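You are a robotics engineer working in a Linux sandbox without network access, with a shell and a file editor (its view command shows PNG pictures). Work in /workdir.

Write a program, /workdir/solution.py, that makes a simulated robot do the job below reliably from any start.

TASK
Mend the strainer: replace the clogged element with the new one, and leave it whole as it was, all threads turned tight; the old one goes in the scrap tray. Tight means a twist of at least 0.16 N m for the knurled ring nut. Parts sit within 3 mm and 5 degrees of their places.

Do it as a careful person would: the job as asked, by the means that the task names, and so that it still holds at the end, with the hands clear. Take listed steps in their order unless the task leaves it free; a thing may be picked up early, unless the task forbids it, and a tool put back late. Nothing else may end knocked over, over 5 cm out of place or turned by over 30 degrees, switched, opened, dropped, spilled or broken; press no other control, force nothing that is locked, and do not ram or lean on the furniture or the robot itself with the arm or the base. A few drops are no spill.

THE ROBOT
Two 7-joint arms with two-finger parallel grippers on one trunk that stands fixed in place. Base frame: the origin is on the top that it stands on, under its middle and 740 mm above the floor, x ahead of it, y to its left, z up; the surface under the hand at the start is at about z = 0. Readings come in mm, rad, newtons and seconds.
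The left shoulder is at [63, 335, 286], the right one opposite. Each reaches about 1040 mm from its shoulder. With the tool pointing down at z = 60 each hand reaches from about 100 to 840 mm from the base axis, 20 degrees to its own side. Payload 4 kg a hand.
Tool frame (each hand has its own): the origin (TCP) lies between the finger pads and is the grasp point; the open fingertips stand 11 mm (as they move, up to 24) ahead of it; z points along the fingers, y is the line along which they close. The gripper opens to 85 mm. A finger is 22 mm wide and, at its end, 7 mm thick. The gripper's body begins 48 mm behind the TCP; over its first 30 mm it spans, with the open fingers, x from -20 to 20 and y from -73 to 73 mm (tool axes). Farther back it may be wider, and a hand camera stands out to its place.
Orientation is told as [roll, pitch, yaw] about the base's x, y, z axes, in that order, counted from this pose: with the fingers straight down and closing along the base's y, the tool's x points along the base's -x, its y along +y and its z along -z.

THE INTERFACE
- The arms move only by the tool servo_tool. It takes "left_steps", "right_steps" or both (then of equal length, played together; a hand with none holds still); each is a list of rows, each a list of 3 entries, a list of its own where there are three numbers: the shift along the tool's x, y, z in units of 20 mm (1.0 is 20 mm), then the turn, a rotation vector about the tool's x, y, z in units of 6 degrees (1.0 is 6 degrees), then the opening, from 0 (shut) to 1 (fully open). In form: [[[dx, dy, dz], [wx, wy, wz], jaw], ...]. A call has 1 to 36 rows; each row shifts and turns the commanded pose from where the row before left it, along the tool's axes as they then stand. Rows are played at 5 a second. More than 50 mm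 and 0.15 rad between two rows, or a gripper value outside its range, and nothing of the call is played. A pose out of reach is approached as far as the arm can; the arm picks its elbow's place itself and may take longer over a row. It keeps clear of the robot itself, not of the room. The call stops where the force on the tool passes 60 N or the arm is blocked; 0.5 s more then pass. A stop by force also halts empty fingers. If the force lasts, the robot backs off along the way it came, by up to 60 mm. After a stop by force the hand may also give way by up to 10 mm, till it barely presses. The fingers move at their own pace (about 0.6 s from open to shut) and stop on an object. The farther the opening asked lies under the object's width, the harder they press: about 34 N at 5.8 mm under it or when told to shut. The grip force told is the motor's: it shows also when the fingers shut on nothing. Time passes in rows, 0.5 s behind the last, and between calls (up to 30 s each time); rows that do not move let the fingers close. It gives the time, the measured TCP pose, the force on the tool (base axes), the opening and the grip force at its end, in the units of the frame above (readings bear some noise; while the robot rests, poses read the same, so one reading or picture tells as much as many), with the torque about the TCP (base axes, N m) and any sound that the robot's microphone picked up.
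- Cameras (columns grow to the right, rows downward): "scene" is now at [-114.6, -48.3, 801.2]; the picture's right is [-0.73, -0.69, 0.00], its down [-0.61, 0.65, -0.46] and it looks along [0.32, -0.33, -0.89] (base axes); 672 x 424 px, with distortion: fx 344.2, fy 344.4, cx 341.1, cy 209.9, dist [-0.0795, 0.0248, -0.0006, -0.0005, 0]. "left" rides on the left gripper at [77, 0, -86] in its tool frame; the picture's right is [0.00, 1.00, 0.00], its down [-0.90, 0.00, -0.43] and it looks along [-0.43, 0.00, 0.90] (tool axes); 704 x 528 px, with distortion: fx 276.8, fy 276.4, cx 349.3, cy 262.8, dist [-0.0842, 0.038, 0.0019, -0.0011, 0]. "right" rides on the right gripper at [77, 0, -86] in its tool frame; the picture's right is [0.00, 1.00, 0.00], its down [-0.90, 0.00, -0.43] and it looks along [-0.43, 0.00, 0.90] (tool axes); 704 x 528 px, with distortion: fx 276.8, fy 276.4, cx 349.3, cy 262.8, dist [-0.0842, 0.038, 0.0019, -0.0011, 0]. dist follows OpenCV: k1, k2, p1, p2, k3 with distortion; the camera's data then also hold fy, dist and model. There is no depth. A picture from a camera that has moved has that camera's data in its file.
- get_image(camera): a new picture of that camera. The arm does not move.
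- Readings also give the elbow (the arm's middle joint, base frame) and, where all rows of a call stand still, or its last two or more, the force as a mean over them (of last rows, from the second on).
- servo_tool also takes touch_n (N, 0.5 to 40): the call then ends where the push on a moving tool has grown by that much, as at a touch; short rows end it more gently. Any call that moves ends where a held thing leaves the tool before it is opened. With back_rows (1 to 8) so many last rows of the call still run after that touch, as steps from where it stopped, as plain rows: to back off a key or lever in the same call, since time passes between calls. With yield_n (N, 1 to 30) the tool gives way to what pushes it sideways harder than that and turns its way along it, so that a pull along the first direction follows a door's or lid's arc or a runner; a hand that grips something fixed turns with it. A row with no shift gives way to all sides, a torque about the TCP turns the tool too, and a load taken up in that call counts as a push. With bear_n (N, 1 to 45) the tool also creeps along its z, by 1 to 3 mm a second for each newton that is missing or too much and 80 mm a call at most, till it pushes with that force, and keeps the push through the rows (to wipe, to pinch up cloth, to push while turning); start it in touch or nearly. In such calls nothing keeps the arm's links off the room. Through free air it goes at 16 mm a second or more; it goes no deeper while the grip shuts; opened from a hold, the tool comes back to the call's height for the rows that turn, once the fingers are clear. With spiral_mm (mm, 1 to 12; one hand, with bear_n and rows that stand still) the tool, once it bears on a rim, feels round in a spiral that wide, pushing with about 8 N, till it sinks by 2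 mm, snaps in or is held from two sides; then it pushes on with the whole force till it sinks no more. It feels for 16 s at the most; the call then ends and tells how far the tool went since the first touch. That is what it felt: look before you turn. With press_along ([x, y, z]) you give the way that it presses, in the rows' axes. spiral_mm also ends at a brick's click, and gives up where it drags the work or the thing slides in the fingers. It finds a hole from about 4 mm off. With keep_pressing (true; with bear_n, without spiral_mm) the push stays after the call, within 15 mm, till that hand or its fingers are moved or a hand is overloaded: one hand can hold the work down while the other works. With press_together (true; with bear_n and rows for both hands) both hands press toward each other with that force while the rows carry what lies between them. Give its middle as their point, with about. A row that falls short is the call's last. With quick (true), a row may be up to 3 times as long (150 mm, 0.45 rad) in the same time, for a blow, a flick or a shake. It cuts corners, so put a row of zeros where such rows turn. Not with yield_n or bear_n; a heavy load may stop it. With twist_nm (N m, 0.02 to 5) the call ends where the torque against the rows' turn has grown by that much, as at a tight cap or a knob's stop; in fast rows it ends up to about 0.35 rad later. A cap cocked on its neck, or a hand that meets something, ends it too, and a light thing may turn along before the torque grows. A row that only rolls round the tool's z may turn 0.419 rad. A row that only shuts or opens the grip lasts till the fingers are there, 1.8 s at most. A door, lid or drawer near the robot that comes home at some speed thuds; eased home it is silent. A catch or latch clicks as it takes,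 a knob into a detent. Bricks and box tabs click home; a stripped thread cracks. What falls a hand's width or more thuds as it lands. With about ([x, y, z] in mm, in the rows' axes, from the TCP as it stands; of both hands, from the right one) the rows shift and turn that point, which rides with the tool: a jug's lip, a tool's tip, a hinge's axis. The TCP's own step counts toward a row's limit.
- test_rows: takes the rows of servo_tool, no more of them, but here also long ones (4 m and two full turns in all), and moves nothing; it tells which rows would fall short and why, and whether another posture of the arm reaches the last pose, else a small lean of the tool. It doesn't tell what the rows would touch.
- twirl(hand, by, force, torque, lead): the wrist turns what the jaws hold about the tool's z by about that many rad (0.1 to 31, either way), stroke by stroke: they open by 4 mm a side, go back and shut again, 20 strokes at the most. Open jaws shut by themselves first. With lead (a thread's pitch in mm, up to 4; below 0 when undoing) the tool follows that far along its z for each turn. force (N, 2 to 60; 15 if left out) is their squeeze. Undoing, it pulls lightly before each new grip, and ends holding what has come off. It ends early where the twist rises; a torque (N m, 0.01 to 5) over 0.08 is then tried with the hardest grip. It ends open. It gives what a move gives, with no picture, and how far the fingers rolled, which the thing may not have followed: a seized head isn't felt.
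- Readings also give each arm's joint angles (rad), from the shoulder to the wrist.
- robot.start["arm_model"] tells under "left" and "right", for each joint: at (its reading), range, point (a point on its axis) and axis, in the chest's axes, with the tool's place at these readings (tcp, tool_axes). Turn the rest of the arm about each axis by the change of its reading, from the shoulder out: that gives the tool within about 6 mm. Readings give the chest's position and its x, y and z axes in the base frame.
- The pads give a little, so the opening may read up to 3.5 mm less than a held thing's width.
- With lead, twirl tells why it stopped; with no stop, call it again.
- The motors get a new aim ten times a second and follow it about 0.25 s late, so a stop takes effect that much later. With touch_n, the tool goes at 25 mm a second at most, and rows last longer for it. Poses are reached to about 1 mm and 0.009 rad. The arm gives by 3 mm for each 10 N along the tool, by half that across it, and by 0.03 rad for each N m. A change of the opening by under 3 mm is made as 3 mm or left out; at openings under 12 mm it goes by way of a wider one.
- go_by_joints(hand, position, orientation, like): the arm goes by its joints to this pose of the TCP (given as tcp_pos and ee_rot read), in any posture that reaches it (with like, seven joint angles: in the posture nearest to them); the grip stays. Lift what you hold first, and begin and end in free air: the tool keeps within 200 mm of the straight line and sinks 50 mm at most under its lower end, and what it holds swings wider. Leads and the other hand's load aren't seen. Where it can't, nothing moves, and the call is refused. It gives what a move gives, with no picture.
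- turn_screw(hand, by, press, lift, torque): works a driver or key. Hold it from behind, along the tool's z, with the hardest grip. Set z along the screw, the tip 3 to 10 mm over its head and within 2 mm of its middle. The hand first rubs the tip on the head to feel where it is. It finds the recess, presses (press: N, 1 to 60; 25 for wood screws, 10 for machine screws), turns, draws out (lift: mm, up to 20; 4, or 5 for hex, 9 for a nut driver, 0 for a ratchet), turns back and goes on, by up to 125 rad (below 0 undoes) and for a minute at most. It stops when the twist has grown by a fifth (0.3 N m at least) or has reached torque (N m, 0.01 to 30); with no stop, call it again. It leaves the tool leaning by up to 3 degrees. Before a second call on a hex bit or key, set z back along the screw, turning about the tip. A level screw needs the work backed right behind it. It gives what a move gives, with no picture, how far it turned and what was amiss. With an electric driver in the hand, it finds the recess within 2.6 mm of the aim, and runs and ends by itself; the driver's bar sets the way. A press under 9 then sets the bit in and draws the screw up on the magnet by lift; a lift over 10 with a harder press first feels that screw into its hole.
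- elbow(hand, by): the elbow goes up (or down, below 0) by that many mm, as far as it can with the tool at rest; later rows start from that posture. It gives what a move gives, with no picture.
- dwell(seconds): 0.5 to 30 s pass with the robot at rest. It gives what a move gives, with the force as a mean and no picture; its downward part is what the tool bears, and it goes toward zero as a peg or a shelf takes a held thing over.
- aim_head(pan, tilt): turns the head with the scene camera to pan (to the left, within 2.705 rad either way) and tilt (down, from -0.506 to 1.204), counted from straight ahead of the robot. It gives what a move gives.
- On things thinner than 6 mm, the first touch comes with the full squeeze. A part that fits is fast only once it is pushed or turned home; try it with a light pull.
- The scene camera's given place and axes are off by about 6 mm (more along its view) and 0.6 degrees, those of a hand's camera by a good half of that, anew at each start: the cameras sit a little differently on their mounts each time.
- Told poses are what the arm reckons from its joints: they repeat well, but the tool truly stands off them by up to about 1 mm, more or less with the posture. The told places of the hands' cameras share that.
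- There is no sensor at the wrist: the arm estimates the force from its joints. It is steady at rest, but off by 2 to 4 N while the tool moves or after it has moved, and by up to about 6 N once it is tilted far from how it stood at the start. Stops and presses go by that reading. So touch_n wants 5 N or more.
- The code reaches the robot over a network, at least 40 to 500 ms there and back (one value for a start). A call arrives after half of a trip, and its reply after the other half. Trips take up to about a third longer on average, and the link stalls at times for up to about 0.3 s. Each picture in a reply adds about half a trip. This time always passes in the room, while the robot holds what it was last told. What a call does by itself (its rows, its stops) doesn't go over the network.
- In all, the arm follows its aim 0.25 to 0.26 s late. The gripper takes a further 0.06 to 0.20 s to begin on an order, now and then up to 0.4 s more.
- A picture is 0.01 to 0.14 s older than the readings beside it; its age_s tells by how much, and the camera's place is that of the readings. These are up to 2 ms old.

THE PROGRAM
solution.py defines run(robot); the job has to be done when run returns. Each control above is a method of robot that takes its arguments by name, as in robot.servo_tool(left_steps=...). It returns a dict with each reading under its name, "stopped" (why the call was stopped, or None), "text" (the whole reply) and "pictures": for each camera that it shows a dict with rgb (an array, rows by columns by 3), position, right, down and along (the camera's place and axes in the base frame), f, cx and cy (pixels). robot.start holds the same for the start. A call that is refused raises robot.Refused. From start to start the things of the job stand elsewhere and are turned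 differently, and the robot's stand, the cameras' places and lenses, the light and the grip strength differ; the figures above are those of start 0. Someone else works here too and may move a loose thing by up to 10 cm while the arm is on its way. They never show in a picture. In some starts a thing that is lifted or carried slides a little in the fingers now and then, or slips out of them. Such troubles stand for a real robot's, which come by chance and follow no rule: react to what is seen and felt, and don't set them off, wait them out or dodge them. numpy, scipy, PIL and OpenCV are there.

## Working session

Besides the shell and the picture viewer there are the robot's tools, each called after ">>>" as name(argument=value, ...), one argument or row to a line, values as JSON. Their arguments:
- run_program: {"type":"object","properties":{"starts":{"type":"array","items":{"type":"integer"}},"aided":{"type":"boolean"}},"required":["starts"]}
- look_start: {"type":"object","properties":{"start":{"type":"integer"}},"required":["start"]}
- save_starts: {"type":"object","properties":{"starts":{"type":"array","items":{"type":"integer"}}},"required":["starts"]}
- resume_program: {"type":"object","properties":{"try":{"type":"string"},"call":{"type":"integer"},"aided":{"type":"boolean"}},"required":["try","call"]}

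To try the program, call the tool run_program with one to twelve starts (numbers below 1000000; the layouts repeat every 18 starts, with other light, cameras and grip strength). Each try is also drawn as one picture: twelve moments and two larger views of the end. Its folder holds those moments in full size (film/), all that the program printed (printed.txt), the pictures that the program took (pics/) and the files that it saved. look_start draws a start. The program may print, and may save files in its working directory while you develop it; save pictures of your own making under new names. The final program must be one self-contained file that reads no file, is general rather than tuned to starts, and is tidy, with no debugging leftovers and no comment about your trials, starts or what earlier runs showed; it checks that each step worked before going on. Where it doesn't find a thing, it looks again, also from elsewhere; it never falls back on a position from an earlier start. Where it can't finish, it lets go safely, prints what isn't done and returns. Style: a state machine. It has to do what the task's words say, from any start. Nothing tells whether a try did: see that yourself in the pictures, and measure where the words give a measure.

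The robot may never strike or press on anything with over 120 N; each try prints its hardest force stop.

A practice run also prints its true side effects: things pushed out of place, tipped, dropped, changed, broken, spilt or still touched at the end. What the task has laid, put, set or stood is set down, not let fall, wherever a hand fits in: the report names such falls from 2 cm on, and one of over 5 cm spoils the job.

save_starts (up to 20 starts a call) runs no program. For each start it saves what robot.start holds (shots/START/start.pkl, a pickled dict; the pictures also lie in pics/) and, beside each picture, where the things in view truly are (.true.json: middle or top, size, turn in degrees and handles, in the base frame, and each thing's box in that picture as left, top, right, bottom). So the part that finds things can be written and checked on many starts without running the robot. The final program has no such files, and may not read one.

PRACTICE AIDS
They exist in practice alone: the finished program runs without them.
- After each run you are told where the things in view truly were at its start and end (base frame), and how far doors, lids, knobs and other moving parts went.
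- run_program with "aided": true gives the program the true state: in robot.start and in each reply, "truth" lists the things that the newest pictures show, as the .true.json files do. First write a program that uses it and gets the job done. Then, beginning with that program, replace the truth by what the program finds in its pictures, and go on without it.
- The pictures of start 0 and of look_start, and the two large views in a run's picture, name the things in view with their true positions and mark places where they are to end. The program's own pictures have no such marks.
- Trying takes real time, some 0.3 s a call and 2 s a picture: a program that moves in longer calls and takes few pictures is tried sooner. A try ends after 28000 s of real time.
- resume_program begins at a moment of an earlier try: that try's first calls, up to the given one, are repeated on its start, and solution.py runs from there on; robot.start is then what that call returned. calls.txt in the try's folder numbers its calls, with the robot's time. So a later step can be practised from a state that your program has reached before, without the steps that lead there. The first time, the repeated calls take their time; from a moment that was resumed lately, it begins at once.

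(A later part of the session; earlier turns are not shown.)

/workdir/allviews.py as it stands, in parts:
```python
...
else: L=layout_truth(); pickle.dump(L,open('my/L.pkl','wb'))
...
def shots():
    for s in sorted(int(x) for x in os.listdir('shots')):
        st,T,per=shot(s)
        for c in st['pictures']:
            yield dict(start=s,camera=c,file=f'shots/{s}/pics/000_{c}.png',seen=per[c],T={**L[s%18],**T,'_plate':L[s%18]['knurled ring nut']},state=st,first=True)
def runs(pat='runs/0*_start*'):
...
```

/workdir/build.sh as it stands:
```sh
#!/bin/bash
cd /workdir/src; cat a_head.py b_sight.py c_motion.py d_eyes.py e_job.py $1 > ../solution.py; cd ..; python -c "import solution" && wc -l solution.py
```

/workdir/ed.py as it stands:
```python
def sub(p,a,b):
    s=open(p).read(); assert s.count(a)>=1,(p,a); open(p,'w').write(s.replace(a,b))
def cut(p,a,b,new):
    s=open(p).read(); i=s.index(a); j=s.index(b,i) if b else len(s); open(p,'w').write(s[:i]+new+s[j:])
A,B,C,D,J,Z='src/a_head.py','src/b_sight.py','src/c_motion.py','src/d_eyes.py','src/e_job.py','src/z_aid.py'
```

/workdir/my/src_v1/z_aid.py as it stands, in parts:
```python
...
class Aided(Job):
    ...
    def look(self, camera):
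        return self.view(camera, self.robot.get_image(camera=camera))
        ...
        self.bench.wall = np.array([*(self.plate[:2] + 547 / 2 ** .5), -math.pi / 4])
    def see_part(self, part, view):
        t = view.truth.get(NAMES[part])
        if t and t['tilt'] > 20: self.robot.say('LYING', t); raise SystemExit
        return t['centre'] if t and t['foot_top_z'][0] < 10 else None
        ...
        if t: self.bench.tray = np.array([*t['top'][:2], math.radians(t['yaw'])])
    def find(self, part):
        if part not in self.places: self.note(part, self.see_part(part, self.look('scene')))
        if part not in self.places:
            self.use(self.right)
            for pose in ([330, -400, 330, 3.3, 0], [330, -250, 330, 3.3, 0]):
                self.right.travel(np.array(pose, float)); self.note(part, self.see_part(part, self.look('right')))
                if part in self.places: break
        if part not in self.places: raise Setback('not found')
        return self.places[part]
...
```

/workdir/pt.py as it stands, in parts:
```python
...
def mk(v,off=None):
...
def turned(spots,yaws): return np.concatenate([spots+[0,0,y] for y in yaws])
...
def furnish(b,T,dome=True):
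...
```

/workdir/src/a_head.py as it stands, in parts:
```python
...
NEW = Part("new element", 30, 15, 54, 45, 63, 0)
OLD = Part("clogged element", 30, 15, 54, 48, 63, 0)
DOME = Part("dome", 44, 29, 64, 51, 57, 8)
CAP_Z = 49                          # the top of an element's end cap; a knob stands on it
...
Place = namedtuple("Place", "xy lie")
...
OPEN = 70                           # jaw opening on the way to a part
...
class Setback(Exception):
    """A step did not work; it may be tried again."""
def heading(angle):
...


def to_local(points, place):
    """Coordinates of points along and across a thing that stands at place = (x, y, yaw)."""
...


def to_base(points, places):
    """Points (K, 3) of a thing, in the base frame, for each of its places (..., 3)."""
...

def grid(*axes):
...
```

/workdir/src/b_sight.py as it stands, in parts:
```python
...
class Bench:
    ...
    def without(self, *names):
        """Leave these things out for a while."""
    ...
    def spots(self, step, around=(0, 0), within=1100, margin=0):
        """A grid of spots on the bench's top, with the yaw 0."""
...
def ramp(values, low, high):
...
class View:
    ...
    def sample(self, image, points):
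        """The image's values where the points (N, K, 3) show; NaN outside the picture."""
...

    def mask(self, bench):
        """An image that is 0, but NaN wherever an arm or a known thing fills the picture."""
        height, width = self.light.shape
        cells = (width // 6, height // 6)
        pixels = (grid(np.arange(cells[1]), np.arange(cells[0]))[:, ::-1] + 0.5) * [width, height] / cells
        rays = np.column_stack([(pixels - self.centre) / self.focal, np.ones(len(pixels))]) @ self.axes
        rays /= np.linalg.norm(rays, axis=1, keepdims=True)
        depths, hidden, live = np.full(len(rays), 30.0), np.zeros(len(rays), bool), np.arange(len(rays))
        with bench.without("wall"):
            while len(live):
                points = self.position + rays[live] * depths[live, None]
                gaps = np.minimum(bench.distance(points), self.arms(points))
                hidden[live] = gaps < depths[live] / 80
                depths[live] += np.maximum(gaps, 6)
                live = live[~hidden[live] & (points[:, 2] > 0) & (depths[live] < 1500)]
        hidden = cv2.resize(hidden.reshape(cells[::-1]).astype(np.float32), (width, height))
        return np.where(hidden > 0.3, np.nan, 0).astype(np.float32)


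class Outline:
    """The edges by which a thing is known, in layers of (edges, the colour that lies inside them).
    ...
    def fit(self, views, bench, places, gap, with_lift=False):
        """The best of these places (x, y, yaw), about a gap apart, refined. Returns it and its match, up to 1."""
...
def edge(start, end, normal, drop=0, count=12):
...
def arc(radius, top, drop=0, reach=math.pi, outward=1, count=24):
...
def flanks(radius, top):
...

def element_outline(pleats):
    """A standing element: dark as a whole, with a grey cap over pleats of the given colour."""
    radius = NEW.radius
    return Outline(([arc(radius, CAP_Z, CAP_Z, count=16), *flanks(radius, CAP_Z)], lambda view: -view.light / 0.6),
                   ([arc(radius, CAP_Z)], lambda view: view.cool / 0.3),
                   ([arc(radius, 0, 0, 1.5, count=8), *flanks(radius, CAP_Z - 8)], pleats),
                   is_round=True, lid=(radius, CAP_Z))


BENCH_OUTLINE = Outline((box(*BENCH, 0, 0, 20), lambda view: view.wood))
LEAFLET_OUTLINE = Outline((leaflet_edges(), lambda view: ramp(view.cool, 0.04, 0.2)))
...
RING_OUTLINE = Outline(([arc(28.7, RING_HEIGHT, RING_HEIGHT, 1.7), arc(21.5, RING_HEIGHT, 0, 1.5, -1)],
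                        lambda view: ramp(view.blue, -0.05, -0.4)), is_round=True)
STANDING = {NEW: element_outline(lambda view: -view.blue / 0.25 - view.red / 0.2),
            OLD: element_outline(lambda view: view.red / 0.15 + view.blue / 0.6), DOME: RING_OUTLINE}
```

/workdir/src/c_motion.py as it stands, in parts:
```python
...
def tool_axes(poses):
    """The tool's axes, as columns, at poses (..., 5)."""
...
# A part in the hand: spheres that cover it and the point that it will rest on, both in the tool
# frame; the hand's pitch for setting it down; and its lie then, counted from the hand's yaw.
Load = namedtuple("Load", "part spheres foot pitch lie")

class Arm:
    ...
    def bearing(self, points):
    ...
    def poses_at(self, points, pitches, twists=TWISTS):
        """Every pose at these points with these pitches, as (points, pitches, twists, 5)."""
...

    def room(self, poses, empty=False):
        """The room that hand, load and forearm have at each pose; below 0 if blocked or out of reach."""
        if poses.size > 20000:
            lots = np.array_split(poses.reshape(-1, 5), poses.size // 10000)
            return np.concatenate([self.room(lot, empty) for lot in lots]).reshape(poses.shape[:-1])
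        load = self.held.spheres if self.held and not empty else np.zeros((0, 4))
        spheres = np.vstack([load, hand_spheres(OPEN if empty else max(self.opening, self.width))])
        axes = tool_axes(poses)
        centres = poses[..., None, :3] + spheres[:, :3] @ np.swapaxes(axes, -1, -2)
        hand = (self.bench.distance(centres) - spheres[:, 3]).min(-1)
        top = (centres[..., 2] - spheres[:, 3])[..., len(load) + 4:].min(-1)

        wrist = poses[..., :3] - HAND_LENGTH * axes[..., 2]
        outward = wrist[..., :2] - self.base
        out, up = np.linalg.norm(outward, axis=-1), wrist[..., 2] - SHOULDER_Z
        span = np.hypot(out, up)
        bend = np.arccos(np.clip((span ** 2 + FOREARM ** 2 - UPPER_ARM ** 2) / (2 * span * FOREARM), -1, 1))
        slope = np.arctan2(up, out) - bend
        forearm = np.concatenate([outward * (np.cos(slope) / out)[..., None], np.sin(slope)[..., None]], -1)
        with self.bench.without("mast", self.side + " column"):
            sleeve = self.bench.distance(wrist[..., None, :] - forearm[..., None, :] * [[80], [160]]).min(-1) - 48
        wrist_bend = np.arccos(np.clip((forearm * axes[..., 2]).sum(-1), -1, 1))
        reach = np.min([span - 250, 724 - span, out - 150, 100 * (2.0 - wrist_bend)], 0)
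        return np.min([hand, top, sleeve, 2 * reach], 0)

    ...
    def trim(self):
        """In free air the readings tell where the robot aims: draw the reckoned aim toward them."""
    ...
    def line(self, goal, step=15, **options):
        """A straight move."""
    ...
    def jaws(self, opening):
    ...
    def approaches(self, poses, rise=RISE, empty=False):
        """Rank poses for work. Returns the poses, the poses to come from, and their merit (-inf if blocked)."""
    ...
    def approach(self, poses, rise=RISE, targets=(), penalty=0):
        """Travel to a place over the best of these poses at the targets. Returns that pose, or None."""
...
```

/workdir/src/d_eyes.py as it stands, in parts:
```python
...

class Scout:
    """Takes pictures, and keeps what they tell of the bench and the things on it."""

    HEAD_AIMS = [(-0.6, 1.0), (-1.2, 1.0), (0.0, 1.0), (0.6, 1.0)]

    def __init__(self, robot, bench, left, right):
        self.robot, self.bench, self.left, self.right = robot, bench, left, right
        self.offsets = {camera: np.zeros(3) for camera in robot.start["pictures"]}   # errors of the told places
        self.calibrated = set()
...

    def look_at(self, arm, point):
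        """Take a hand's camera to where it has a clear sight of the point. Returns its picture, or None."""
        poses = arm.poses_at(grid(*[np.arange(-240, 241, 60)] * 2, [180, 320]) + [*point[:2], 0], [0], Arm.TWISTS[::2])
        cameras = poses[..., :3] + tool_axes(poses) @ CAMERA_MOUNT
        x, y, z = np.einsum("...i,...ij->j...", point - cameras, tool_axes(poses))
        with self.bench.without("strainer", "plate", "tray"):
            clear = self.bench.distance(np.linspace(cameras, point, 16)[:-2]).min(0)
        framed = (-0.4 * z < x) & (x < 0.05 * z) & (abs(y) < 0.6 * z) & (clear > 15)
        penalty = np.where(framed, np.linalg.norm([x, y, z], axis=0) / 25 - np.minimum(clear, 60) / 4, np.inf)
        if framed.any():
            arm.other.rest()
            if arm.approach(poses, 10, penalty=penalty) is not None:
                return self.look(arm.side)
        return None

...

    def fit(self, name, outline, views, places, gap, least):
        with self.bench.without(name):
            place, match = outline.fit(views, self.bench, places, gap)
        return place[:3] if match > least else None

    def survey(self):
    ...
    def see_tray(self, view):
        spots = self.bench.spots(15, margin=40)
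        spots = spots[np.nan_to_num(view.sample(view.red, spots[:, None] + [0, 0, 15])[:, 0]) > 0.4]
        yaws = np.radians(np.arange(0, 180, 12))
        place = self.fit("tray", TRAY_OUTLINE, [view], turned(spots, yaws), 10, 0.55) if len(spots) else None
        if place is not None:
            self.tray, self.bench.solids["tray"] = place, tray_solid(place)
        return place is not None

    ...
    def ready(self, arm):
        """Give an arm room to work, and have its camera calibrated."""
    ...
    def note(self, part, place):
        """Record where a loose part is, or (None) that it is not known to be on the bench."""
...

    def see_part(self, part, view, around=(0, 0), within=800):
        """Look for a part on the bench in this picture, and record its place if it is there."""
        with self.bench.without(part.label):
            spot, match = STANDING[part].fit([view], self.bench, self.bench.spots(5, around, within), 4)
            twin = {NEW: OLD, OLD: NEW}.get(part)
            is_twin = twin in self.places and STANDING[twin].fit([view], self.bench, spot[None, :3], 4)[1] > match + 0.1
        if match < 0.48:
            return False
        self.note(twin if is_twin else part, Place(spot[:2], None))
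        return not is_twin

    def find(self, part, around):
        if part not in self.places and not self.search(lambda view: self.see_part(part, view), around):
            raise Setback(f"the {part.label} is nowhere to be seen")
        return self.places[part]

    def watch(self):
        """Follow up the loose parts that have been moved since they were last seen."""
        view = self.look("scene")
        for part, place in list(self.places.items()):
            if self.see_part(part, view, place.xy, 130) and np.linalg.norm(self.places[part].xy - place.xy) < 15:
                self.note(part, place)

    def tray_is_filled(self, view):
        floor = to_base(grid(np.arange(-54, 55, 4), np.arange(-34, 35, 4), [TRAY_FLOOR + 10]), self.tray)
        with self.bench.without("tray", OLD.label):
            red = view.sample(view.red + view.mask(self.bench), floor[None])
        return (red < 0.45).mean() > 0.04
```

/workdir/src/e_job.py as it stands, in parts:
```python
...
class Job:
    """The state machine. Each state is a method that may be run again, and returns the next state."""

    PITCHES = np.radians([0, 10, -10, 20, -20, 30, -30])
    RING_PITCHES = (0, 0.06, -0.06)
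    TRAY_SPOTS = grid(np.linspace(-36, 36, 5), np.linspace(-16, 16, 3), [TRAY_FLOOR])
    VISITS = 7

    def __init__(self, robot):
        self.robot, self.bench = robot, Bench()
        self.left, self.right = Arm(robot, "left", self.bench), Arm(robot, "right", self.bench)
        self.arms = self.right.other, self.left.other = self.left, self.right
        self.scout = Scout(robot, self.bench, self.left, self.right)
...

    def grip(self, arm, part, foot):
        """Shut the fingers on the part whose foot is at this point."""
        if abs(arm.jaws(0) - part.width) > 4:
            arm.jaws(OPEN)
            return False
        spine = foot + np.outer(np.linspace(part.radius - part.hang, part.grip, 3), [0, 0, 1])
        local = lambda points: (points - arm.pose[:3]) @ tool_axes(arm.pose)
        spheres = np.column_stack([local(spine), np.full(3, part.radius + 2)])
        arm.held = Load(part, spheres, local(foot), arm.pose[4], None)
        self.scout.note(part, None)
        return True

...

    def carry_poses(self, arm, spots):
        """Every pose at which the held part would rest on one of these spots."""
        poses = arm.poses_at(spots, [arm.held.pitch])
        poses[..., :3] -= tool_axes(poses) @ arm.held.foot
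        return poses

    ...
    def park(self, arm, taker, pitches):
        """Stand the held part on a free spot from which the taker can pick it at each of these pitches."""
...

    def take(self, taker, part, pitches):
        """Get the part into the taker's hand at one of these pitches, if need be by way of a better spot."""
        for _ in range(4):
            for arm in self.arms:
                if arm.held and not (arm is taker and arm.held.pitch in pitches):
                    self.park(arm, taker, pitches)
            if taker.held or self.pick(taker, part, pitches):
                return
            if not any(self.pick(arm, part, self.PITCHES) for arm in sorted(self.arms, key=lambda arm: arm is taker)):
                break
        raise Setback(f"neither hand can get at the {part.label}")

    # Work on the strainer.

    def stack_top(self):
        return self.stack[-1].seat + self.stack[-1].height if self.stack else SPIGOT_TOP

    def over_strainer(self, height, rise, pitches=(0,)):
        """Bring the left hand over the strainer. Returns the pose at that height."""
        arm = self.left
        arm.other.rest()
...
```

View /workdir/my/ly.png

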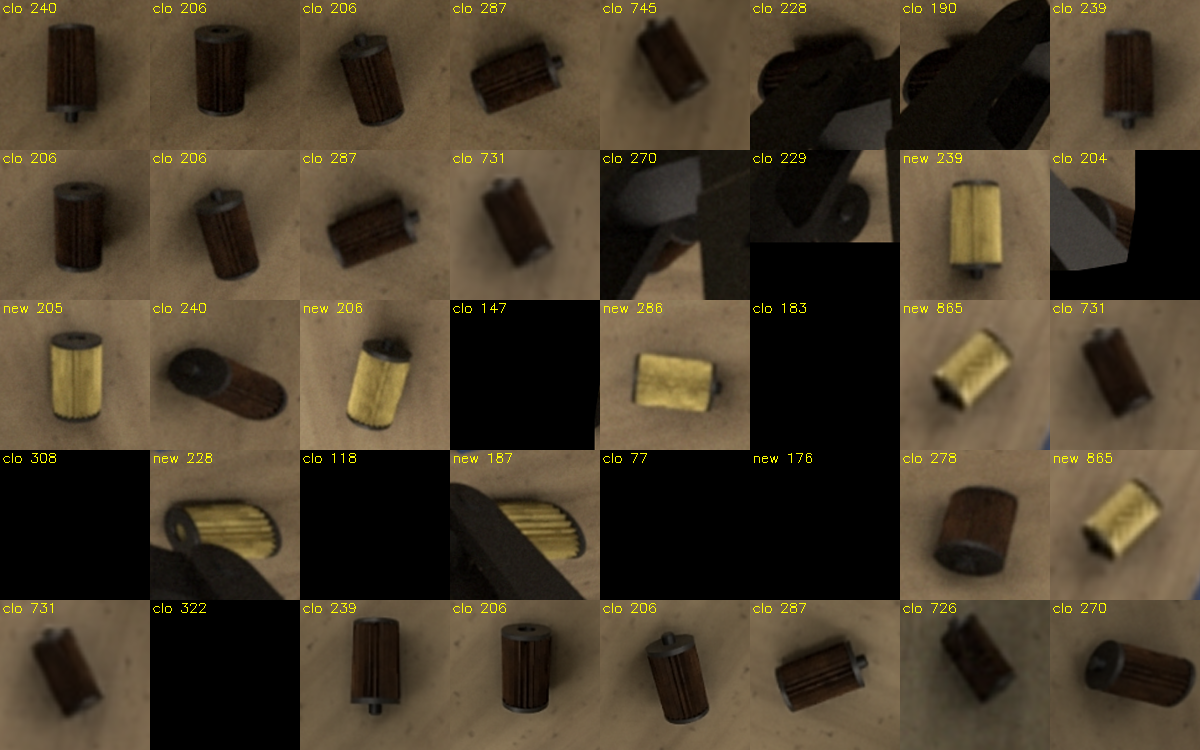

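```bash
cd /workdir && cat data.py | head -40; cat > t_ly2.py <<'E'
from pt import *
import random
def lying_edges(half,under):
    r=NEW.radius
    across=np.linspace(-0.75,0.75,6)*r; rise=np.sqrt(r*r-across**2)
    ends=[[side*half,y,r+z,side,0,0,2*z*under] for side in(-1,1) for y,z in zip(across,rise)]
    return [ends,*[edge((-20,side*14,20),(20,side*14,20),(0,side,0),10,8) for side in(-1,1)]]
yel=lambda v:-v.blue/0.25-v.red/0.2; brown=lambda v:v.red/0.15+v.blue/0.6; dark=lambda v:-v.light/0.6
LY={NEW:[Outline((lying_edges(21.5,0),yel))],OLD:[Outline((lying_edges(21.5,0),brown)),Outline((lying_edges(24.5,1),dark),(lying_edges(21.5,0),brown))]}
random.seed(0)
rows=[]
for v in runs('runs/02[346]*'):
    for part in(NEW,OLD):
        t=v['seen'].get(part.label)
        if not t or t['centre'][2]>29: continue
        ly=t['tilt']>60
        if not ly and (t['tilt']>5 or random.random()>0.3): continue
        w,b=mk(v); T=v['T']; furnish(b,T)
        q=(np.array(t['centre'])-w.position)@w.axes.T
        if not np.isfinite(w.sample(w.mask(b),np.array(t['centre'])[None,None])).all(): continue
        sp=b.spots(5,t['centre'],40)
        s,m=STANDING[part].fit([w],b,sp,4); out=[]
        for o in LY[part]:
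            l,ml=o.fit([w],b,turned(sp,np.radians(np.arange(0,180,15))),4); out+=[ml,np.linalg.norm(l[:2]-t['centre'][:2])]
        rows.append((part.label[:3],ly,v['camera'][0],int(np.linalg.norm(q)),round(m,2),np.round(out,2).tolist(),v['file']))
pickle.dump(rows,open('my/ly2.pkl','wb'))
for r in sorted(rows):
    if r[1] or r[5][-2]>r[4]-0.12: print(*r[:6], r[6][5:] if not r[1] else '')
print(len([r for r in rows if not r[1]]),'standing samples')
E
python t_ly2.py
```

```text
import glob,json,pickle,os,numpy as np
from PIL import Image
def picture(f):
    d=json.load(open(f[:-4]+'.json')); d['rgb']=np.array(Image.open(f).convert('RGB')); return d
def run_views(d):
    if not os.path.exists(d+'/views.pkl'): return []
    V=pickle.load(open(d+'/views.pkl','rb')); F=sorted((f for f in glob.glob(d+'/pics/*.png') if not os.path.basename(f).startswith('000_')),key=lambda f:int(os.path.basename(f).split('_')[0]))
    assert len(V)==len(F),(d,len(V),len(F))
    for v,f in zip(V,F): v['file']=f; assert v['camera'] in f
    return V
def shot(s):
    st=pickle.load(open(f'/workdir/shots/{s}/start.pkl','rb')); T={}; per={}
    for f in glob.glob(f'/workdir/shots/{s}/pics/*.true.json'):
        d=json.load(open(f)); d=d if isinstance(d,list) else d['things']
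        per[os.path.basename(f).split('_')[1].split('.')[0]]={t['name']:t for t in d}
        for t in d: T[t['name']]=t
    return st,T,per
clo False l 131 0.62 [0.42, 15.83, 0.54, 1.79] 023_start2/pics/174_left.png
clo False l 176 0.58 [0.74, 10.81, 0.8, 11.65] 024_start17/pics/648_left.png
clo False l 214 0.61 [0.7, 9.46, 0.72, 9.83] 024_start19/pics/218_left.png
clo False l 686 0.83 [0.74, 10.85, 0.81, 11.66] 026_start17/pics/635_left.png
clo False l 697 0.81 [0.79, 8.01, 0.81, 11.95] 024_start17/pics/1965_left.png
clo False r 252 0.52 [0.58, 13.83, 0.55, 13.56] 024_start30/pics/241_right.png
clo False r 355 0.62 [0.79, 3.3, 0.83, 11.16] 024_start30/pics/204_right.png
clo True l 205 0.43 [0.96, 4.06, 0.98, 3.36] 
clo True l 205 0.48 [0.99, 3.64, 0.97, 3.2] 
clo True l 206 0.44 [0.92, 6.39, 0.96, 6.01] 
clo True l 206 0.45 [0.92, 4.55, 0.96, 1.95] 
clo True l 206 0.48 [0.96, 6.5, 0.97, 3.64] 
clo True l 206 0.48 [0.99, 4.72, 0.99, 4.72] 
clo True l 206 0.5 [0.96, 2.03, 0.98, 2.16] 
clo True l 206 0.51 [0.96, 3.72, 0.98, 3.6] 
clo True l 257 0.23 [0.98, 2.08, 0.97, 2.29] 
clo True l 257 0.23 [0.99, 1.18, 0.98, 1.08] 
clo True l 257 0.24 [1.0, 4.82, 0.97, 4.31] 
clo True l 258 0.28 [1.0, 8.25, 0.96, 7.51] 
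clo True l 260 0.12 [1.0, 6.33, 1.0, 6.39] 
clo True l 287 0.43 [0.59, 3.16, 0.7, 3.46] 
clo True l 288 0.38 [0.97, 8.18, 0.97, 8.14] 
clo True l 291 0.27 [0.98, 3.34, 0.96, 2.3] 
clo True l 291 0.28 [0.98, 6.42, 0.95, 5.8] 
clo True l 291 0.3 [0.97, 4.71, 0.95, 4.35] 
clo True l 291 0.33 [0.99, 5.53, 0.96, 5.57] 
clo True l 292 0.33 [0.92, 4.67, 0.92, 5.3] 
clo True l 293 0.36 [0.92, 5.1, 0.93, 5.37] 
clo True l 311 0.47 [0.89, 4.13, 0.95, 4.01] 
clo True l 317 0.52 [0.86, 5.74, 0.93, 5.77] 
clo True l 317 0.52 [0.92, 6.08, 0.96, 6.21] 
clo True l 322 0.46 [0.85, 5.78, 0.94, 6.13] 
clo True l 322 0.47 [0.86, 6.31, 0.93, 6.28] 
clo True l 322 0.48 [0.84, 6.5, 0.94, 6.64] 
clo True l 322 0.48 [0.9, 6.49, 0.95, 6.93] 
clo True l 322 0.49 [0.86, 6.64, 0.94, 6.8] 
clo True l 323 0.46 [0.85, 6.73, 0.92, 6.85] 
clo True l 336 0.51 [0.75, 9.43, 0.76, 19.76] 
clo True l 347 0.52 [0.94, 8.02, 0.92, 7.14] 
clo True l 400 0.34 [0.78, 3.29, 0.88, 3.64] 
clo True l 525 0.32 [0.94, 5.22, 0.95, 5.15] 
clo True l 530 0.32 [0.53, 5.27, 0.56, 5.8] 
clo True l 535 0.48 [0.81, 6.37, 0.9, 6.33] 
clo True l 535 0.49 [0.67, 7.63, 0.67, 7.38] 
clo True l 535 0.49 [0.77, 6.88, 0.79, 6.63] 
clo True l 535 0.51 [0.88, 6.13, 0.94, 6.01] 
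clo True l 535 0.53 [0.75, 3.82, 0.84, 4.65] 
clo True l 535 0.53 [0.87, 5.98, 0.96, 5.84] 
clo True l 617 0.48 [0.9, 2.89, 0.95, 3.52] 
clo True l 648 0.44 [0.87, 7.92, 0.93, 8.04] 
clo True l 655 0.47 [0.83, 5.86, 0.91, 5.84] 
clo True l 656 0.52 [0.81, 8.88, 0.89, 7.38] 
clo True l 657 0.5 [0.73, 8.93, 0.84, 0.38] 
clo True r 174 0.37 [1.0, 5.19, 0.97, 4.76] 
clo True r 175 0.39 [0.96, 5.03, 0.96, 4.74] 
clo True r 175 0.39 [1.0, 4.81, 1.0, 4.95] 
clo True r 177 0.38 [0.97, 5.15, 0.94, 5.15] 
clo True r 177 0.39 [0.99, 4.85, 0.97, 4.83] 
clo True r 179 0.37 [0.93, 4.7, 0.96, 4.53] 
clo True r 179 0.4 [0.97, 5.12, 0.98, 5.0] 
clo True r 179 0.46 [0.97, 4.42, 0.98, 4.42] 
clo True r 180 0.38 [0.98, 5.26, 0.97, 5.12] 
clo True r 180 0.46 [0.92, 4.7, 0.95, 4.53] 
clo True r 181 0.29 [0.96, 4.79, 0.96, 4.79] 
clo True r 181 0.32 [0.96, 4.81, 0.97, 4.78] 
clo True r 181 0.37 [0.95, 5.06, 0.97, 5.02] 
clo True r 181 0.37 [0.97, 5.06, 0.98, 4.91] 
clo True r 181 0.38 [0.98, 4.88, 0.97, 4.88] 
clo True r 181 0.44 [0.93, 4.53, 0.97, 4.43] 
clo True r 182 0.39 [0.96, 4.76, 0.97, 4.64] 
clo True r 182 0.39 [0.97, 4.71, 0.98, 4.59] 
clo True r 182 0.44 [0.94, 4.52, 0.97, 4.52] 
clo True r 182 0.47 [0.99, 5.03, 1.0, 4.83] 
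clo True r 182 0.48 [0.95, 4.2, 0.97, 4.2] 
clo True r 182 0.51 [0.96, 4.46, 0.96, 4.34] 
clo True r 182 0.51 [0.97, 4.75, 0.98, 4.64] 
clo True r 183 0.45 [0.98, 5.02, 0.98, 4.9] 
clo True r 184 0.47 [0.96, 4.79, 0.97, 4.78] 
clo True r 190 0.45 [0.88, 4.7, 0.92, 4.6] 
clo True r 190 0.47 [0.95, 5.87, 0.96, 5.87] 
clo True r 268 0.3 [0.99, 4.52, 0.95, 4.39] 
clo True r 268 0.32 [1.0, 4.23, 1.0, 4.51] 
clo True r 268 0.33 [1.0, 4.67, 0.99, 4.67] 
clo True r 268 0.33 [1.0, 4.88, 0.99, 4.78] 
clo True r 268 0.45 [1.0, 4.64, 0.98, 4.32] 
clo True r 269 0.27 [0.99, 4.43, 0.94, 4.35] 
clo True r 269 0.28 [0.96, 4.09, 0.93, 4.19] 
clo True r 271 0.28 [1.0, 5.04, 0.96, 5.02] 
clo True r 272 0.33 [1.0, 4.9, 0.95, 5.01] 
clo True r 311 0.43 [0.9, 4.63, 0.95, 4.51] 
clo True r 317 0.5 [0.91, 7.68, 0.95, 7.52] 
clo True r 417 0.49 [0.9, 6.28, 0.95, 6.45] 
clo True r 418 0.46 [0.85, 6.46, 0.93, 6.46] 
clo True s 810 0.38 [0.9, 8.85, 0.94, 9.1] 
clo True s 813 0.36 [0.87, 5.9, 0.92, 6.07] 
clo True s 813 0.39 [0.85, 5.77, 0.92, 5.96] 
clo True s 813 0.39 [0.86, 5.06, 0.92, 5.41] 
clo True s 814 0.41 [0.9, 9.3, 0.94, 9.47] 
clo True s 814 0.42 [0.87, 9.91, 0.93, 10.17] 
clo True s 814 0.43 [0.88, 9.83, 0.93, 10.02] 
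clo True s 823 0.35 [0.96, 10.01, 0.98, 10.05] 
clo True s 823 0.4 [0.98, 9.39, 0.99, 9.5] 
clo True s 853 0.32 [0.25, 9.1, 0.39, 20.8] 
clo True s 853 0.35 [0.41, 10.29, 0.64, 9.17] 
clo True s 853 0.36 [0.34, 17.26, 0.46, 8.63] 
clo True s 853 0.46 [0.84, 11.28, 0.92, 10.89] 
new False l 156 0.63 [0.79, 4.85] 024_start34/pics/203_left.png
new False l 288 0.37 [0.79, 8.53] 023_start1/pics/016_left.png
new False l 340 0.5 [0.82, 7.0] 023_start1/pics/184_left.png
new False l 354 0.92 [0.86, 10.47] 024_start29/pics/016_left.png
new False l 356 0.92 [0.84, 6.56] 024_start30/pics/029_left.png
new False l 441 0.86 [0.83, 22.33] 023_start2/pics/194_left.png
new False l 688 0.87 [0.77, 15.27] 024_start20/pics/011_left.png
new False s 920 0.31 [0.28, 27.38] 024_start20/pics/147_scene.png
new True l 205 0.24 [0.97, 0.62] 
new True l 205 0.24 [1.0, 0.53] 
new True l 205 0.26 [0.97, 3.45] 
new True l 205 0.27 [0.95, 3.58] 
new True l 206 0.18 [0.97, 4.01] 
new True l 206 0.23 [0.96, 6.45] 
new True l 257 0.27 [0.98, 2.77] 
new True l 257 0.33 [1.0, 6.52] 
new True l 257 0.38 [1.0, 0.45] 
new True l 284 0.19 [0.64, 6.31] 
new True l 291 0.17 [1.0, 4.16] 
new True l 291 0.24 [1.0, 4.52] 
new True l 307 0.22 [0.64, 6.15] 
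new True l 501 0.21 [0.97, 3.89] 
new True l 514 0.18 [0.95, 3.58] 
new True l 519 0.22 [0.87, 7.16] 
new True l 521 0.28 [0.96, 5.41] 
new True l 643 0.33 [0.87, 8.67] 
new True s 847 0.13 [0.69, 8.33] 
new True s 847 0.14 [0.67, 7.79] 
new True s 880 0.22 [0.61, 3.13] 
new True s 880 0.22 [0.62, 3.23] 
new True s 942 0.24 [0.63, 19.08] 
86 standing samples
```

```bash
cd /workdir && python - <<'E'
from ed import *
cut(B,'''def element_outline(pleats):''','''BENCH_OUTLINE =''','''def standing_outline(pleats):
    """A standing element: dark as a whole, with a grey cap over pleats of the given colour."""
    radius = NEW.radius
    return Outline(([arc(radius, CAP_Z, CAP_Z, count=16), *flanks(radius, CAP_Z)], lambda view: -view.light / 0.6),
                   ([arc(radius, CAP_Z)], lambda view: view.cool / 0.3),
                   ([arc(radius, 0, 0, 1.5, count=8), *flanks(radius, CAP_Z - 8)], pleats),
                   is_round=True, lid=(radius, CAP_Z))


def lying_outline(pleats):
    """The pleats of an element that lies on its side, along x."""
    rim = NEW.radius * heading(np.linspace(0.7, math.pi - 0.7, 6)) + [0, NEW.radius]
    ends = [(side * (CAP_Z / 2 - 3), y, z, side, 0, 0, 0) for side in (-1, 1) for y, z in rim]
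    sides = [edge((-20, side * 14, 20), (20, side * 14, 20), (0, side, 0), 10, 8) for side in (-1, 1)]
    return Outline(([ends, *sides], pleats))


''')
cut(B,'''STANDING = {NEW''',None,'''PLEATS = {NEW: lambda view: -view.blue / 0.25 - view.red / 0.2,
          OLD: lambda view: (view.red / 0.15 + view.blue / 0.6) * ramp(view.red, 0.8, 0.6)}
STANDING = {DOME: RING_OUTLINE, **{part: standing_outline(pleats) for part, pleats in PLEATS.items()}}
LYING = {part: lying_outline(pleats) for part, pleats in PLEATS.items()}

''')
sub(B,"    def mask(self, bench):",'''    def showing(self, image, spots, height):
        """Those of the spots that have, this high over them, a value over 1 in the image."""
        return spots[np.nan_to_num(self.sample(image, spots[:, None] + [0, 0, height])[:, 0]) > 1]

    def mask(self, bench):''')
sub(D,'''        spots = self.bench.spots(15, margin=40)
        spots = spots[np.nan_to_num(view.sample(view.red, spots[:, None] + [0, 0, 15])[:, 0]) > 0.4]
''','''        spots = view.showing(view.red / 0.4, self.bench.spots(15, margin=40), 15)
''')
cut(D,'''    def see_part(''','''    def find(''','''    def see_part(self, part, view, around=(0, 0), within=800):
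        """Look for a part on the bench in this picture, and record its place if it is there."""
        spots, twin = self.bench.spots(5, around, within), {NEW: OLD, OLD: NEW}.get(part)
        with self.bench.without(part.label):
            spot, match = STANDING[part].fit([view], self.bench, spots, 4)
            is_twin = twin in self.places and STANDING[twin].fit([view], self.bench, spot[None, :3], 4)[1] > match + 0.1
        if part in LYING and match < 0.65:
            places = turned(view.showing(PLEATS[part](view), spots, 20), np.radians(np.arange(0, 180, 15)))
            place = self.fit(part.label, LYING[part], [view], places, 4, max(match + 0.3, 0.8))
            if place is not None:
                self.note(part, Place(place[:2], place[2]))
                return True
        if match < 0.48:
            return False
        self.note(twin if is_twin else part, Place(spot[:2], None))
        return not is_twin

    def inspect(self, arm, part):
        """Look at a lying element from its side, where its knob stands out. Returns its place, or None."""
        xy, lie = self.places[part]
        self.note(part, Place(xy, lie))
        with self.bench.without(part.label):
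            view = self.look_at(arm, np.array([*xy, part.radius]), square_to=lie)
        self.note(part, None)
        if view and self.see_part(part, view, xy, 150) and self.places[part].lie is not None:
            xy, lie = self.places[part]
            knobs = to_base(grid([28, 29, 30], [-1, 1], [part.radius]), [(*xy, lie), (*xy, lie + math.pi)])
            self.note(part, Place(xy, lie + math.pi * view.sample(view.light, knobs).mean(1).argmin()))
            return self.places[part]
        return None

''')
sub(D,"        self.note(part, Place(xy, lie))\n        with self.bench.without(part.label):\n            view = self.look_at(arm, np.array([*xy, part.radius]), square_to=lie)\n","        view = self.look_at(arm, np.array([*xy, 2 * part.radius + 15]), square_to=lie)\n")
sub(D,'''    def fit(self, name, outline, views, places, gap, least):
''','''    def fit(self, name, outline, views, places, gap, least):
        """The place of a thing, if its outline matches the pictures well enough near one of these."""
        if len(places) == 0:
            return None
''')
sub(D," 10, 0.55) if len(spots) else None"," 10, 0.55)")
sub(D,'''    def look_at(self, arm, point):''','''    def look_at(self, arm, point, square_to=None):''')
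sub(D,'''        if framed.any():''','''        if square_to is not None:
            penalty += abs(to_local(cameras, [*point[:2], square_to])[0])
        if framed.any():''')

cut(J,'''    def grip(self, arm''','''    def carry_poses(''','''    def grip(self, arm, part, foot, axis=(0, 0, 1), stands=True):
        """Shut the fingers on the part that has its foot at this point. False if it is not between them."""
        if abs(arm.jaws(0) - part.width) > 4:
            arm.jaws(OPEN)
            return False
        axes = tool_axes(arm.pose)
        spine = foot + np.outer(np.linspace(part.radius - part.hang, part.grip, 3), axis)
        spheres = np.column_stack([(spine - arm.pose[:3]) @ axes, np.full(3, part.radius + 2)])
        rest, up = (foot, axis @ axes) if stands else (spine[1] * [1, 1, 0], axes[2])
        arm.held = Load(part, spheres, (rest - arm.pose[:3]) @ axes, math.atan2(up[0], -up[2]), stands)
        self.scout.note(part, None)
        return True

    def can_reach(self, arm, part, poses):
        with self.bench.without(part.label):
            return arm.approaches(poses, empty=True)[2].max() > -np.inf

    def pick(self, arm, part, pitches):
        """Pick a part off the bench. False if this arm cannot get at it."""
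        for _ in range(6):
            self.last_seen[part], lie = self.find(part)
            if not (self.try_standing if lie is None else self.try_lying)(arm, part, pitches):
                return False
            if arm.held:
                return True
        raise Setback(f"the {part.label} could not be gripped")

    def try_standing(self, arm, part, pitches):
        """One try at a standing part, led by the hand's camera. False if this arm cannot get at it."""
        scout = self.scout
        poses = arm.poses_at([*scout.places[part].xy, part.grip], pitches)
        if not self.can_reach(arm, part, poses):
            return False
        scout.ready(arm)
        arm.jaws(OPEN)
        pose = arm.approach(poses, targets=[part.label])
        if pose is None:
            return False
        for _ in range(3):
            scout.note(part, None)
            if not scout.see_part(part, scout.look(arm.side), pose, 150):
                return True
            xy, lie = scout.places[part]
            shift = np.array([*(xy - pose[:2]), 0, 0, 0])
            if lie is not None or np.linalg.norm(shift) > 15:
                return True
            pose, over = pose + shift, arm.pose + shift
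            arm.line(over)
            arm.trim()
            if np.linalg.norm(shift) < 4:
                break
        if not arm.line(pose, step=5, touch_n=12):
            scout.see_part(part, scout.look(arm.side), pose, 30)
            if np.linalg.norm(scout.places[part].xy - pose[:2]) < 5:
                self.grip(arm, part, pose[:3] * [1, 1, 0])
        arm.line(over, step=8)
        return True

    def try_lying(self, arm, part, pitches):
        """One try at an element that has fallen over. False if this arm cannot get at it.

        The new one is taken with the hand leaning far over its cap, so that a quarter turn stands it up.
        Where there is no room for that, it is taken as it lies, to be laid down somewhere else.
        """
        scout = self.scout
        leans = [*itertools.product([0, math.pi], pitches), *(self.STANDING_UP if part is NEW else [])]
        if not self.can_reach(arm, part, arm.poses_across(scout.places[part], leans)):
            return False
        scout.ready(arm)
        arm.jaws(OPEN)
        place = scout.inspect(arm, part)
        if place is None:
            return True
        poses, stands = arm.poses_across(place, leans), np.arange(len(leans)) >= 2 * len(pitches)
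        pose = arm.approach(poses, targets=[part.label], penalty=-50 * stands)
        if pose is None:
            return False
        over, axis = arm.pose, np.array([*heading(place.lie), 0])
        if not arm.line(pose, step=4, touch_n=10):
            foot = np.array([*place.xy, part.radius]) - CAP_Z / 2 * axis
            self.grip(arm, part, foot, axis, stands[abs(poses - pose).sum(1).argmin()])
        arm.line(over, step=8)
        return True

''')
cut(J,'''    def take(self, taker''','''    # Work on the strainer.''','''    def take(self, taker, part, pitches):
        """Get the part into the taker's hand at one of these pitches, if need be by way of a better spot."""
        for _ in range(6):
            load = taker.held
            if load and (load.stands or part is OLD) and abs(np.subtract(pitches, load.pitch)).min() < 0.02:
                return
            for arm in self.arms:
                if arm.held:
                    self.park(arm, taker, pitches)
            tries = (taker, pitches), (taker.other, self.PITCHES), (taker, self.PITCHES)
            if not any(self.pick(arm, part, leans) for arm, leans in tries):
                break
        raise Setback(f"neither hand can get at the {part.label}")

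''')
sub(J,'''    RING_PITCHES =''','''    STANDING_UP = np.radians([(0, 50), (0, 60), (180, -30), (180, -38)])     # yaw from the element's lie, pitch
    RING_PITCHES =''')
sub(C,'''    def room(self, poses''','''    def poses_across(self, place, leans):
        """The poses for gripping a lying element, for each (yaw from its lie, pitch)."""
        poses = np.array([[*place.xy, NEW.radius + 2, place.lie + turn, pitch] for turn, pitch in leans])
        poses[:, :3] -= 13 * tool_axes(poses)[..., 2]
        poses[:, 3] = self.bearing(poses) + (poses[:, 3] - self.bearing(poses)) % math.tau
        return poses

    def room(self, poses''')
sub(C,'''the hand's pitch for setting it down; and its lie then, counted from the hand's yaw.
Load = namedtuple("Load", "part spheres foot pitch lie")''','''the hand's pitch for setting it down; and whether it will stand then, rather than lie.
Load = namedtuple("Load", "part spheres foot pitch stands")''')
E
./build.sh z_aid.py; cat > t_ly3.py <<'E'
from pt import *
import random
random.seed(1)
n=0; t0=time.time(); ok=0
for v in [*shots(),*runs('runs/02[046]*'),*runs('runs/023*')]:
    if random.random()>0.25 and '023' not in v['file']: continue
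    w,b=mk(v); T=v['T']; furnish(b,T); b.solids.pop('tray',None)
    sc=Scout.__new__(Scout); sc.bench=b
    for part in(NEW,OLD):
        spots=b.spots(5,(0,0),800)
        places=turned(w.showing(PLEATS[part](w),spots,20),np.radians(np.arange(0,180,15)))
        n+=1
        if not len(places): continue
        t1=time.time(); p,m=LYING[part].fit([w],b,places,4); t1=time.time()-t1
        t=T.get(part.label)
        near=t and np.linalg.norm(p[:2]-t['centre'][:2])<25
        if near and t['tilt']>60:
            ok+=m>0.8
            continue
        if m>0.7 or t1>4:
            s,ms=STANDING[part].fit([w],b,b.spots(5,p,40),4)
            print(part.label[:3],v['file'],len(places),f'{t1:.1f}s',p[:2].round(),round(m,2),'standing',round(ms,2),'near' if near else 'FALSE')
print(n,ok,time.time()-t0)
E
timeout 570 python t_ly3.py
```

```text
1467 solution.pyTraceback (most recent call last):
  File "/workdir/t_ly3.py", line 11, in <module>
    places=turned(w.showing(PLEATS[part](w),spots,20),np.radians(np.arange(0,180,15)))
                  ~~~~~~~~~^^^^^^^^^^^^^^^^^^^^^^^^^^
  File "/workdir/solution.py", line 214, in showing
    return spots[np.nan_to_num(self.sample(image, spots[:, None] + [0, 0, height])[:, 0]) > 1]
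                               ~~~~~~~~~~~^^^^^^^^^^^^^^^^^^^^^^^^^^^^^^^^^^^^^^^^
  File "/workdir/solution.py", line 210, in sample
    return cv2.remap(image, pixels, None, cv2.INTER_LINEAR, borderValue=np.nan)
           ~~~~~~~~~^^^^^^^^^^^^^^^^^^^^^^^^^^^^^^^^^^^^^^^^^^^^^^^^^^^^^^^^^^^
cv2.error: OpenCV(4.12.0) /io/opencv/modules/imgproc/src/imgwarp.cpp:1713: error: (-215:Assertion failed) dst.cols < SHRT_MAX && dst.rows < SHRT_MAX && src.cols < SHRT_MAX && src.rows < SHRT_MAX in function 'remap'
```

```bash
cd /workdir && python - <<'E'
from ed import *
sub(D,'''        spots, twin = self.bench.spots(5, around, within), {NEW: OLD, OLD: NEW}.get(part)
''','''        twin = {NEW: OLD, OLD: NEW}.get(part)
''')
sub(D,"STANDING[part].fit([view], self.bench, spots, 4)","STANDING[part].fit([view], self.bench, self.bench.spots(5, around, within), 4)")
sub(D,'''            places = turned(view.showing(PLEATS[part](view), spots, 20), np.radians(np.arange(0, 180, 15)))
            place = self.fit(part.label, LYING[part], [view], places, 4, max(match + 0.3, 0.8))
''','''            spots = view.showing(PLEATS[part](view), self.bench.spots(7, around, within), 20)
            place = self.fit(part.label, LYING[part], [view], turned(spots, HALF_TURN), 4, max(match + 0.3, 0.8))
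''')
sub(D,'''        yaws = np.radians(np.arange(0, 180, 12))
''','')
sub(D,"turned(spots, yaws), 10, 0.55)","turned(spots, HALF_TURN), 10, 0.55)")
sub(D,"class Scout:",'''HALF_TURN = np.radians(np.arange(0, 180, 12))


class Scout:''')
sub('t_ly3.py',"b.spots(5,(0,0),800)","b.spots(7,(0,0),800)")
E
./build.sh z_aid.py; timeout 570 python t_ly3.py
```

```text
1469 solution.py
clo runs/020_start11/pics/468_right.png 1752 0.2s [ 674. -252.] 0.79 standing 0.26 FALSE
clo runs/020_start17/pics/008_left.png 1572 0.2s [ 652. -361.] 0.87 standing 0.27 FALSE
new runs/020_start6/pics/008_left.png 3552 0.2s [ 389. -422.] 0.86 standing 0.86 near
new runs/020_start6/pics/013_left.png 840 0.2s [ 378. -421.] 0.76 standing 0.64 near
new runs/020_start6/pics/024_left.png 816 0.2s [ 380. -420.] 0.8 standing 0.9 near
clo runs/024_start17/pics/009_left.png 1644 0.2s [ 654. -360.] 0.97 standing 0.24 FALSE
new runs/024_start17/pics/046_left.png 1044 0.2s [ 161. -419.] 0.79 standing 0.92 near
new runs/024_start17/pics/614_right.png 1608 0.2s [ 170. -441.] 0.72 standing 0.73 near
clo runs/024_start17/pics/648_left.png 264 0.1s [-118. -136.] 0.75 standing 0.58 near
new runs/024_start19/pics/024_left.png 504 0.2s [207. -80.] 0.8 standing 0.44 near
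new runs/024_start20/pics/030_left.png 576 0.2s [ 231. -360.] 0.77 standing 0.9 near
clo runs/024_start21/pics/195_right.png 300 0.2s [276.  30.] 0.79 standing 0.83 near
clo runs/024_start24/pics/441_right.png 684 0.1s [ 643. -397.] 0.89 standing 0.27 FALSE
new runs/024_start27/pics/010_left.png 5220 0.2s [ 311. -385.] 0.8 standing 0.84 near
new runs/024_start28/pics/036_left.png 468 0.2s [ 173. -174.] 0.77 standing 0.64 near
new runs/024_start29/pics/039_left.png 636 0.2s [ 227. -331.] 0.74 standing 0.96 near
clo runs/024_start29/pics/497_right.png 1788 0.2s [ 676. -252.] 0.76 standing 0.24 FALSE
new runs/024_start34/pics/203_left.png 384 0.2s [ 147. -302.] 0.75 standing 0.63 near
new runs/024_start34/pics/206_left.png 708 0.1s [ 154. -302.] 0.76 standing 0.5 near
clo runs/024_start53/pics/613_left.png 324 0.1s [-122. -141.] 0.91 standing 0.55 near
clo runs/024_start53/pics/1395_right.png 1128 0.2s [ 591. -414.] 0.85 standing 0.27 FALSE
clo runs/024_start53/pics/1396_right.png 1176 0.2s [ 592. -414.] 0.83 standing 0.32 FALSE
clo runs/024_start53/pics/1428_right.png 1344 0.2s [ 593. -412.] 0.83 standing 0.59 FALSE
new runs/026_start17/pics/044_left.png 912 0.2s [ 161. -412.] 0.79 standing 0.91 FALSE
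new runs/026_start17/pics/367_right.png 804 0.1s [ 175. -437.] 0.75 standing 0.69 near
clo runs/026_start17/pics/635_left.png 2640 0.2s [ 660. -367.] 0.82 standing 0.26 FALSE
clo runs/026_start17/pics/647_right.png 1416 0.2s [ 594. -404.] 0.82 standing 0.2 FALSE
clo runs/026_start26/pics/378_right.png 636 0.2s [ 740. -251.] 0.76 standing 0.28 FALSE
clo runs/026_start26/pics/415_right.png 612 0.2s [ 738. -266.] 0.79 standing 0.72 FALSE
clo runs/026_start28/pics/416_right.png 708 0.2s [ 680. -250.] 0.75 standing 0.78 FALSE
new runs/023_start1/pics/016_left.png 516 0.2s [210. -79.] 0.81 standing 0.37 near
new runs/023_start1/pics/184_left.png 1104 0.2s [201. -77.] 0.84 standing 0.5 near
new runs/023_start2/pics/008_left.png 2100 0.2s [ 234. -360.] 0.75 standing 0.88 near
new runs/023_start2/pics/020_left.png 660 0.2s [ 228. -375.] 0.8 standing 0.91 near
new runs/023_start2/pics/194_left.png 744 0.2s [ 224. -365.] 0.82 standing 0.86 near
new runs/023_start3/pics/008_left.png 8892 0.3s [ 320. -341.] 0.78 standing 0.89 near
new runs/023_start3/pics/013_left.png 1572 0.2s [ 313. -342.] 0.78 standing 0.97 near
new runs/023_start3/pics/194_left.png 732 0.2s [ 321. -344.] 0.75 standing 0.98 near
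new runs/023_start3/pics/198_left.png 11556 0.3s [ 320. -337.] 0.81 standing 0.79 near
564 59 108.87114357948303
```

```bash
cd /workdir && cat > t_ly4.py <<'E'
from pt import *
F={'runs/020_start11/pics/468_right.png':(674,-252),'runs/020_start17/pics/008_left.png':(652,-361),'runs/024_start17/pics/009_left.png':(654,-360),'runs/024_start24/pics/441_right.png':(643,-397),'runs/024_start53/pics/1395_right.png':(591,-414),'runs/026_start17/pics/635_left.png':(660,-367),'runs/026_start26/pics/378_right.png':(740,-251)}
k=0
for v in runs('runs/02[0346]*'):
    t=v['seen'].get('clogged element')
    if v['file'] in F: c=[*F[v['file']],20]; tag='TRAY'
    elif t and t['tilt']>60 and t['centre'][2]<17:
        k+=1
        if k%6: continue
        c=[*t['centre'][:2],20]; tag='old'
    else: continue
    w,b=mk(v); P=(grid([-6,0,6],[-6,0,6],[0])+c)[None]
    print(tag,v['file'][5:],[np.percentile(w.sample(i,P),[10,50,90]).round(2).tolist() for i in(w.red,w.blue,w.light)])
E
python t_ly4.py
```

```text
TRAY 020_start11/pics/468_right.png [[0.55, 0.58, 0.65], [0.2, 0.21, 0.22], [-0.46, -0.37, -0.31]]
TRAY 020_start17/pics/008_left.png [[0.59, 0.62, 0.64], [0.2, 0.21, 0.22], [-0.06, -0.02, -0.01]]
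old 023_start1/pics/194_left.png [[0.19, 0.26, 0.31], [-0.28, -0.15, -0.01], [-1.96, -1.74, -1.39]]
old 023_start13/pics/197_left.png [[0.18, 0.23, 0.26], [-0.25, -0.18, -0.1], [-1.61, -1.53, -1.46]]
old 023_start13/pics/222_left.png [[-0.05, 0.2, 0.23], [-0.16, -0.07, 0.16], [-1.34, -1.17, -1.01]]
old 023_start13/pics/240_left.png [[nan, nan, nan], [nan, nan, nan], [nan, nan, nan]]
old 023_start2/pics/190_left.png [[0.2, 0.23, 0.25], [-0.2, -0.15, -0.11], [-1.54, -1.46, -1.27]]
old 023_start2/pics/209_right.png [[nan, nan, nan], [nan, nan, nan], [nan, nan, nan]]
old 023_start2/pics/247_left.png [[nan, nan, nan], [nan, nan, nan], [nan, nan, nan]]
old 023_start2/pics/271_scene.png [[0.19, 0.27, 0.31], [-0.35, -0.18, -0.13], [-1.78, -1.65, -1.45]]
old 023_start3/pics/197_scene.png [[0.04, 0.2, 0.26], [-0.19, -0.14, -0.09], [-1.49, -1.39, -1.1]]
old 023_start3/pics/227_left.png [[nan, nan, nan], [nan, nan, nan], [nan, nan, nan]]
old 023_start3/pics/252_left.png [[nan, nan, nan], [nan, nan, nan], [nan, nan, nan]]
TRAY 024_start17/pics/009_left.png [[0.6, 0.62, 0.64], [0.2, 0.21, 0.22], [-0.06, -0.04, -0.03]]
old 024_start17/pics/2007_scene.png [[0.05, 0.24, 0.26], [-0.24, -0.16, -0.03], [-1.49, -1.36, -0.7]]
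old 024_start17/pics/2036_scene.png [[-0.12, -0.09, -0.06], [0.09, 0.18, 0.21], [-1.71, -0.94, -0.4]]
old 024_start17/pics/2089_right.png [[0.2, 0.27, 0.35], [-0.21, -0.1, -0.02], [-2.03, -1.92, -1.7]]
old 024_start17/pics/2118_right.png [[0.23, 0.33, 0.41], [-0.22, -0.09, 0.0], [-2.2, -2.07, -1.89]]
old 024_start17/pics/2139_left.png [[0.23, 0.3, 0.35], [-0.33, -0.22, -0.11], [-1.73, -1.53, -1.16]]
old 024_start17/pics/2168_left.png [[0.16, 0.23, 0.31], [-0.26, -0.18, -0.1], [-1.65, -1.5, -0.91]]
old 024_start17/pics/2197_left.png [[0.2, 0.25, 0.33], [-0.22, -0.18, -0.11], [-1.71, -1.35, -1.0]]
old 024_start17/pics/2226_right.png [[nan, nan, nan], [nan, nan, nan], [nan, nan, nan]]
old 024_start17/pics/2241_right.png [[0.21, 0.28, 0.36], [-0.23, -0.16, 0.01], [-1.82, -1.53, -1.41]]
old 024_start17/pics/2274_left.png [[0.16, 0.34, 0.36], [-0.24, -0.14, -0.09], [-1.91, -1.78, -1.16]]
old 024_start17/pics/2304_right.png [[0.24, 0.26, 0.33], [-0.27, -0.2, -0.12], [-1.63, -1.5, -1.36]]
old 024_start17/pics/2331_right.png [[0.22, 0.28, 0.32], [-0.22, -0.15, -0.06], [-1.62, -1.5, -1.45]]
old 024_start17/pics/2361_left.png [[-0.12, -0.07, 0.01], [-0.01, 0.1, 0.19], [-1.8, -1.27, -0.46]]
old 024_start17/pics/2398_right.png [[nan, nan, nan], [nan, nan, nan], [nan, nan, nan]]
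TRAY 024_start24/pics/441_right.png [[0.59, 0.65, 0.68], [0.18, 0.19, 0.21], [-0.55, -0.5, -0.43]]
TRAY 024_start53/pics/1395_right.png [[0.59, 0.6, 0.64], [0.2, 0.2, 0.21], [-0.36, -0.34, -0.3]]
TRAY 026_start17/pics/635_left.png [[0.57, 0.58, 0.6], [0.22, 0.23, 0.24], [-0.16, -0.06, -0.01]]
TRAY 026_start26/pics/378_right.png [[0.63, 0.7, 0.73], [0.18, 0.19, 0.2], [-0.36, -0.32, -0.3]]
```

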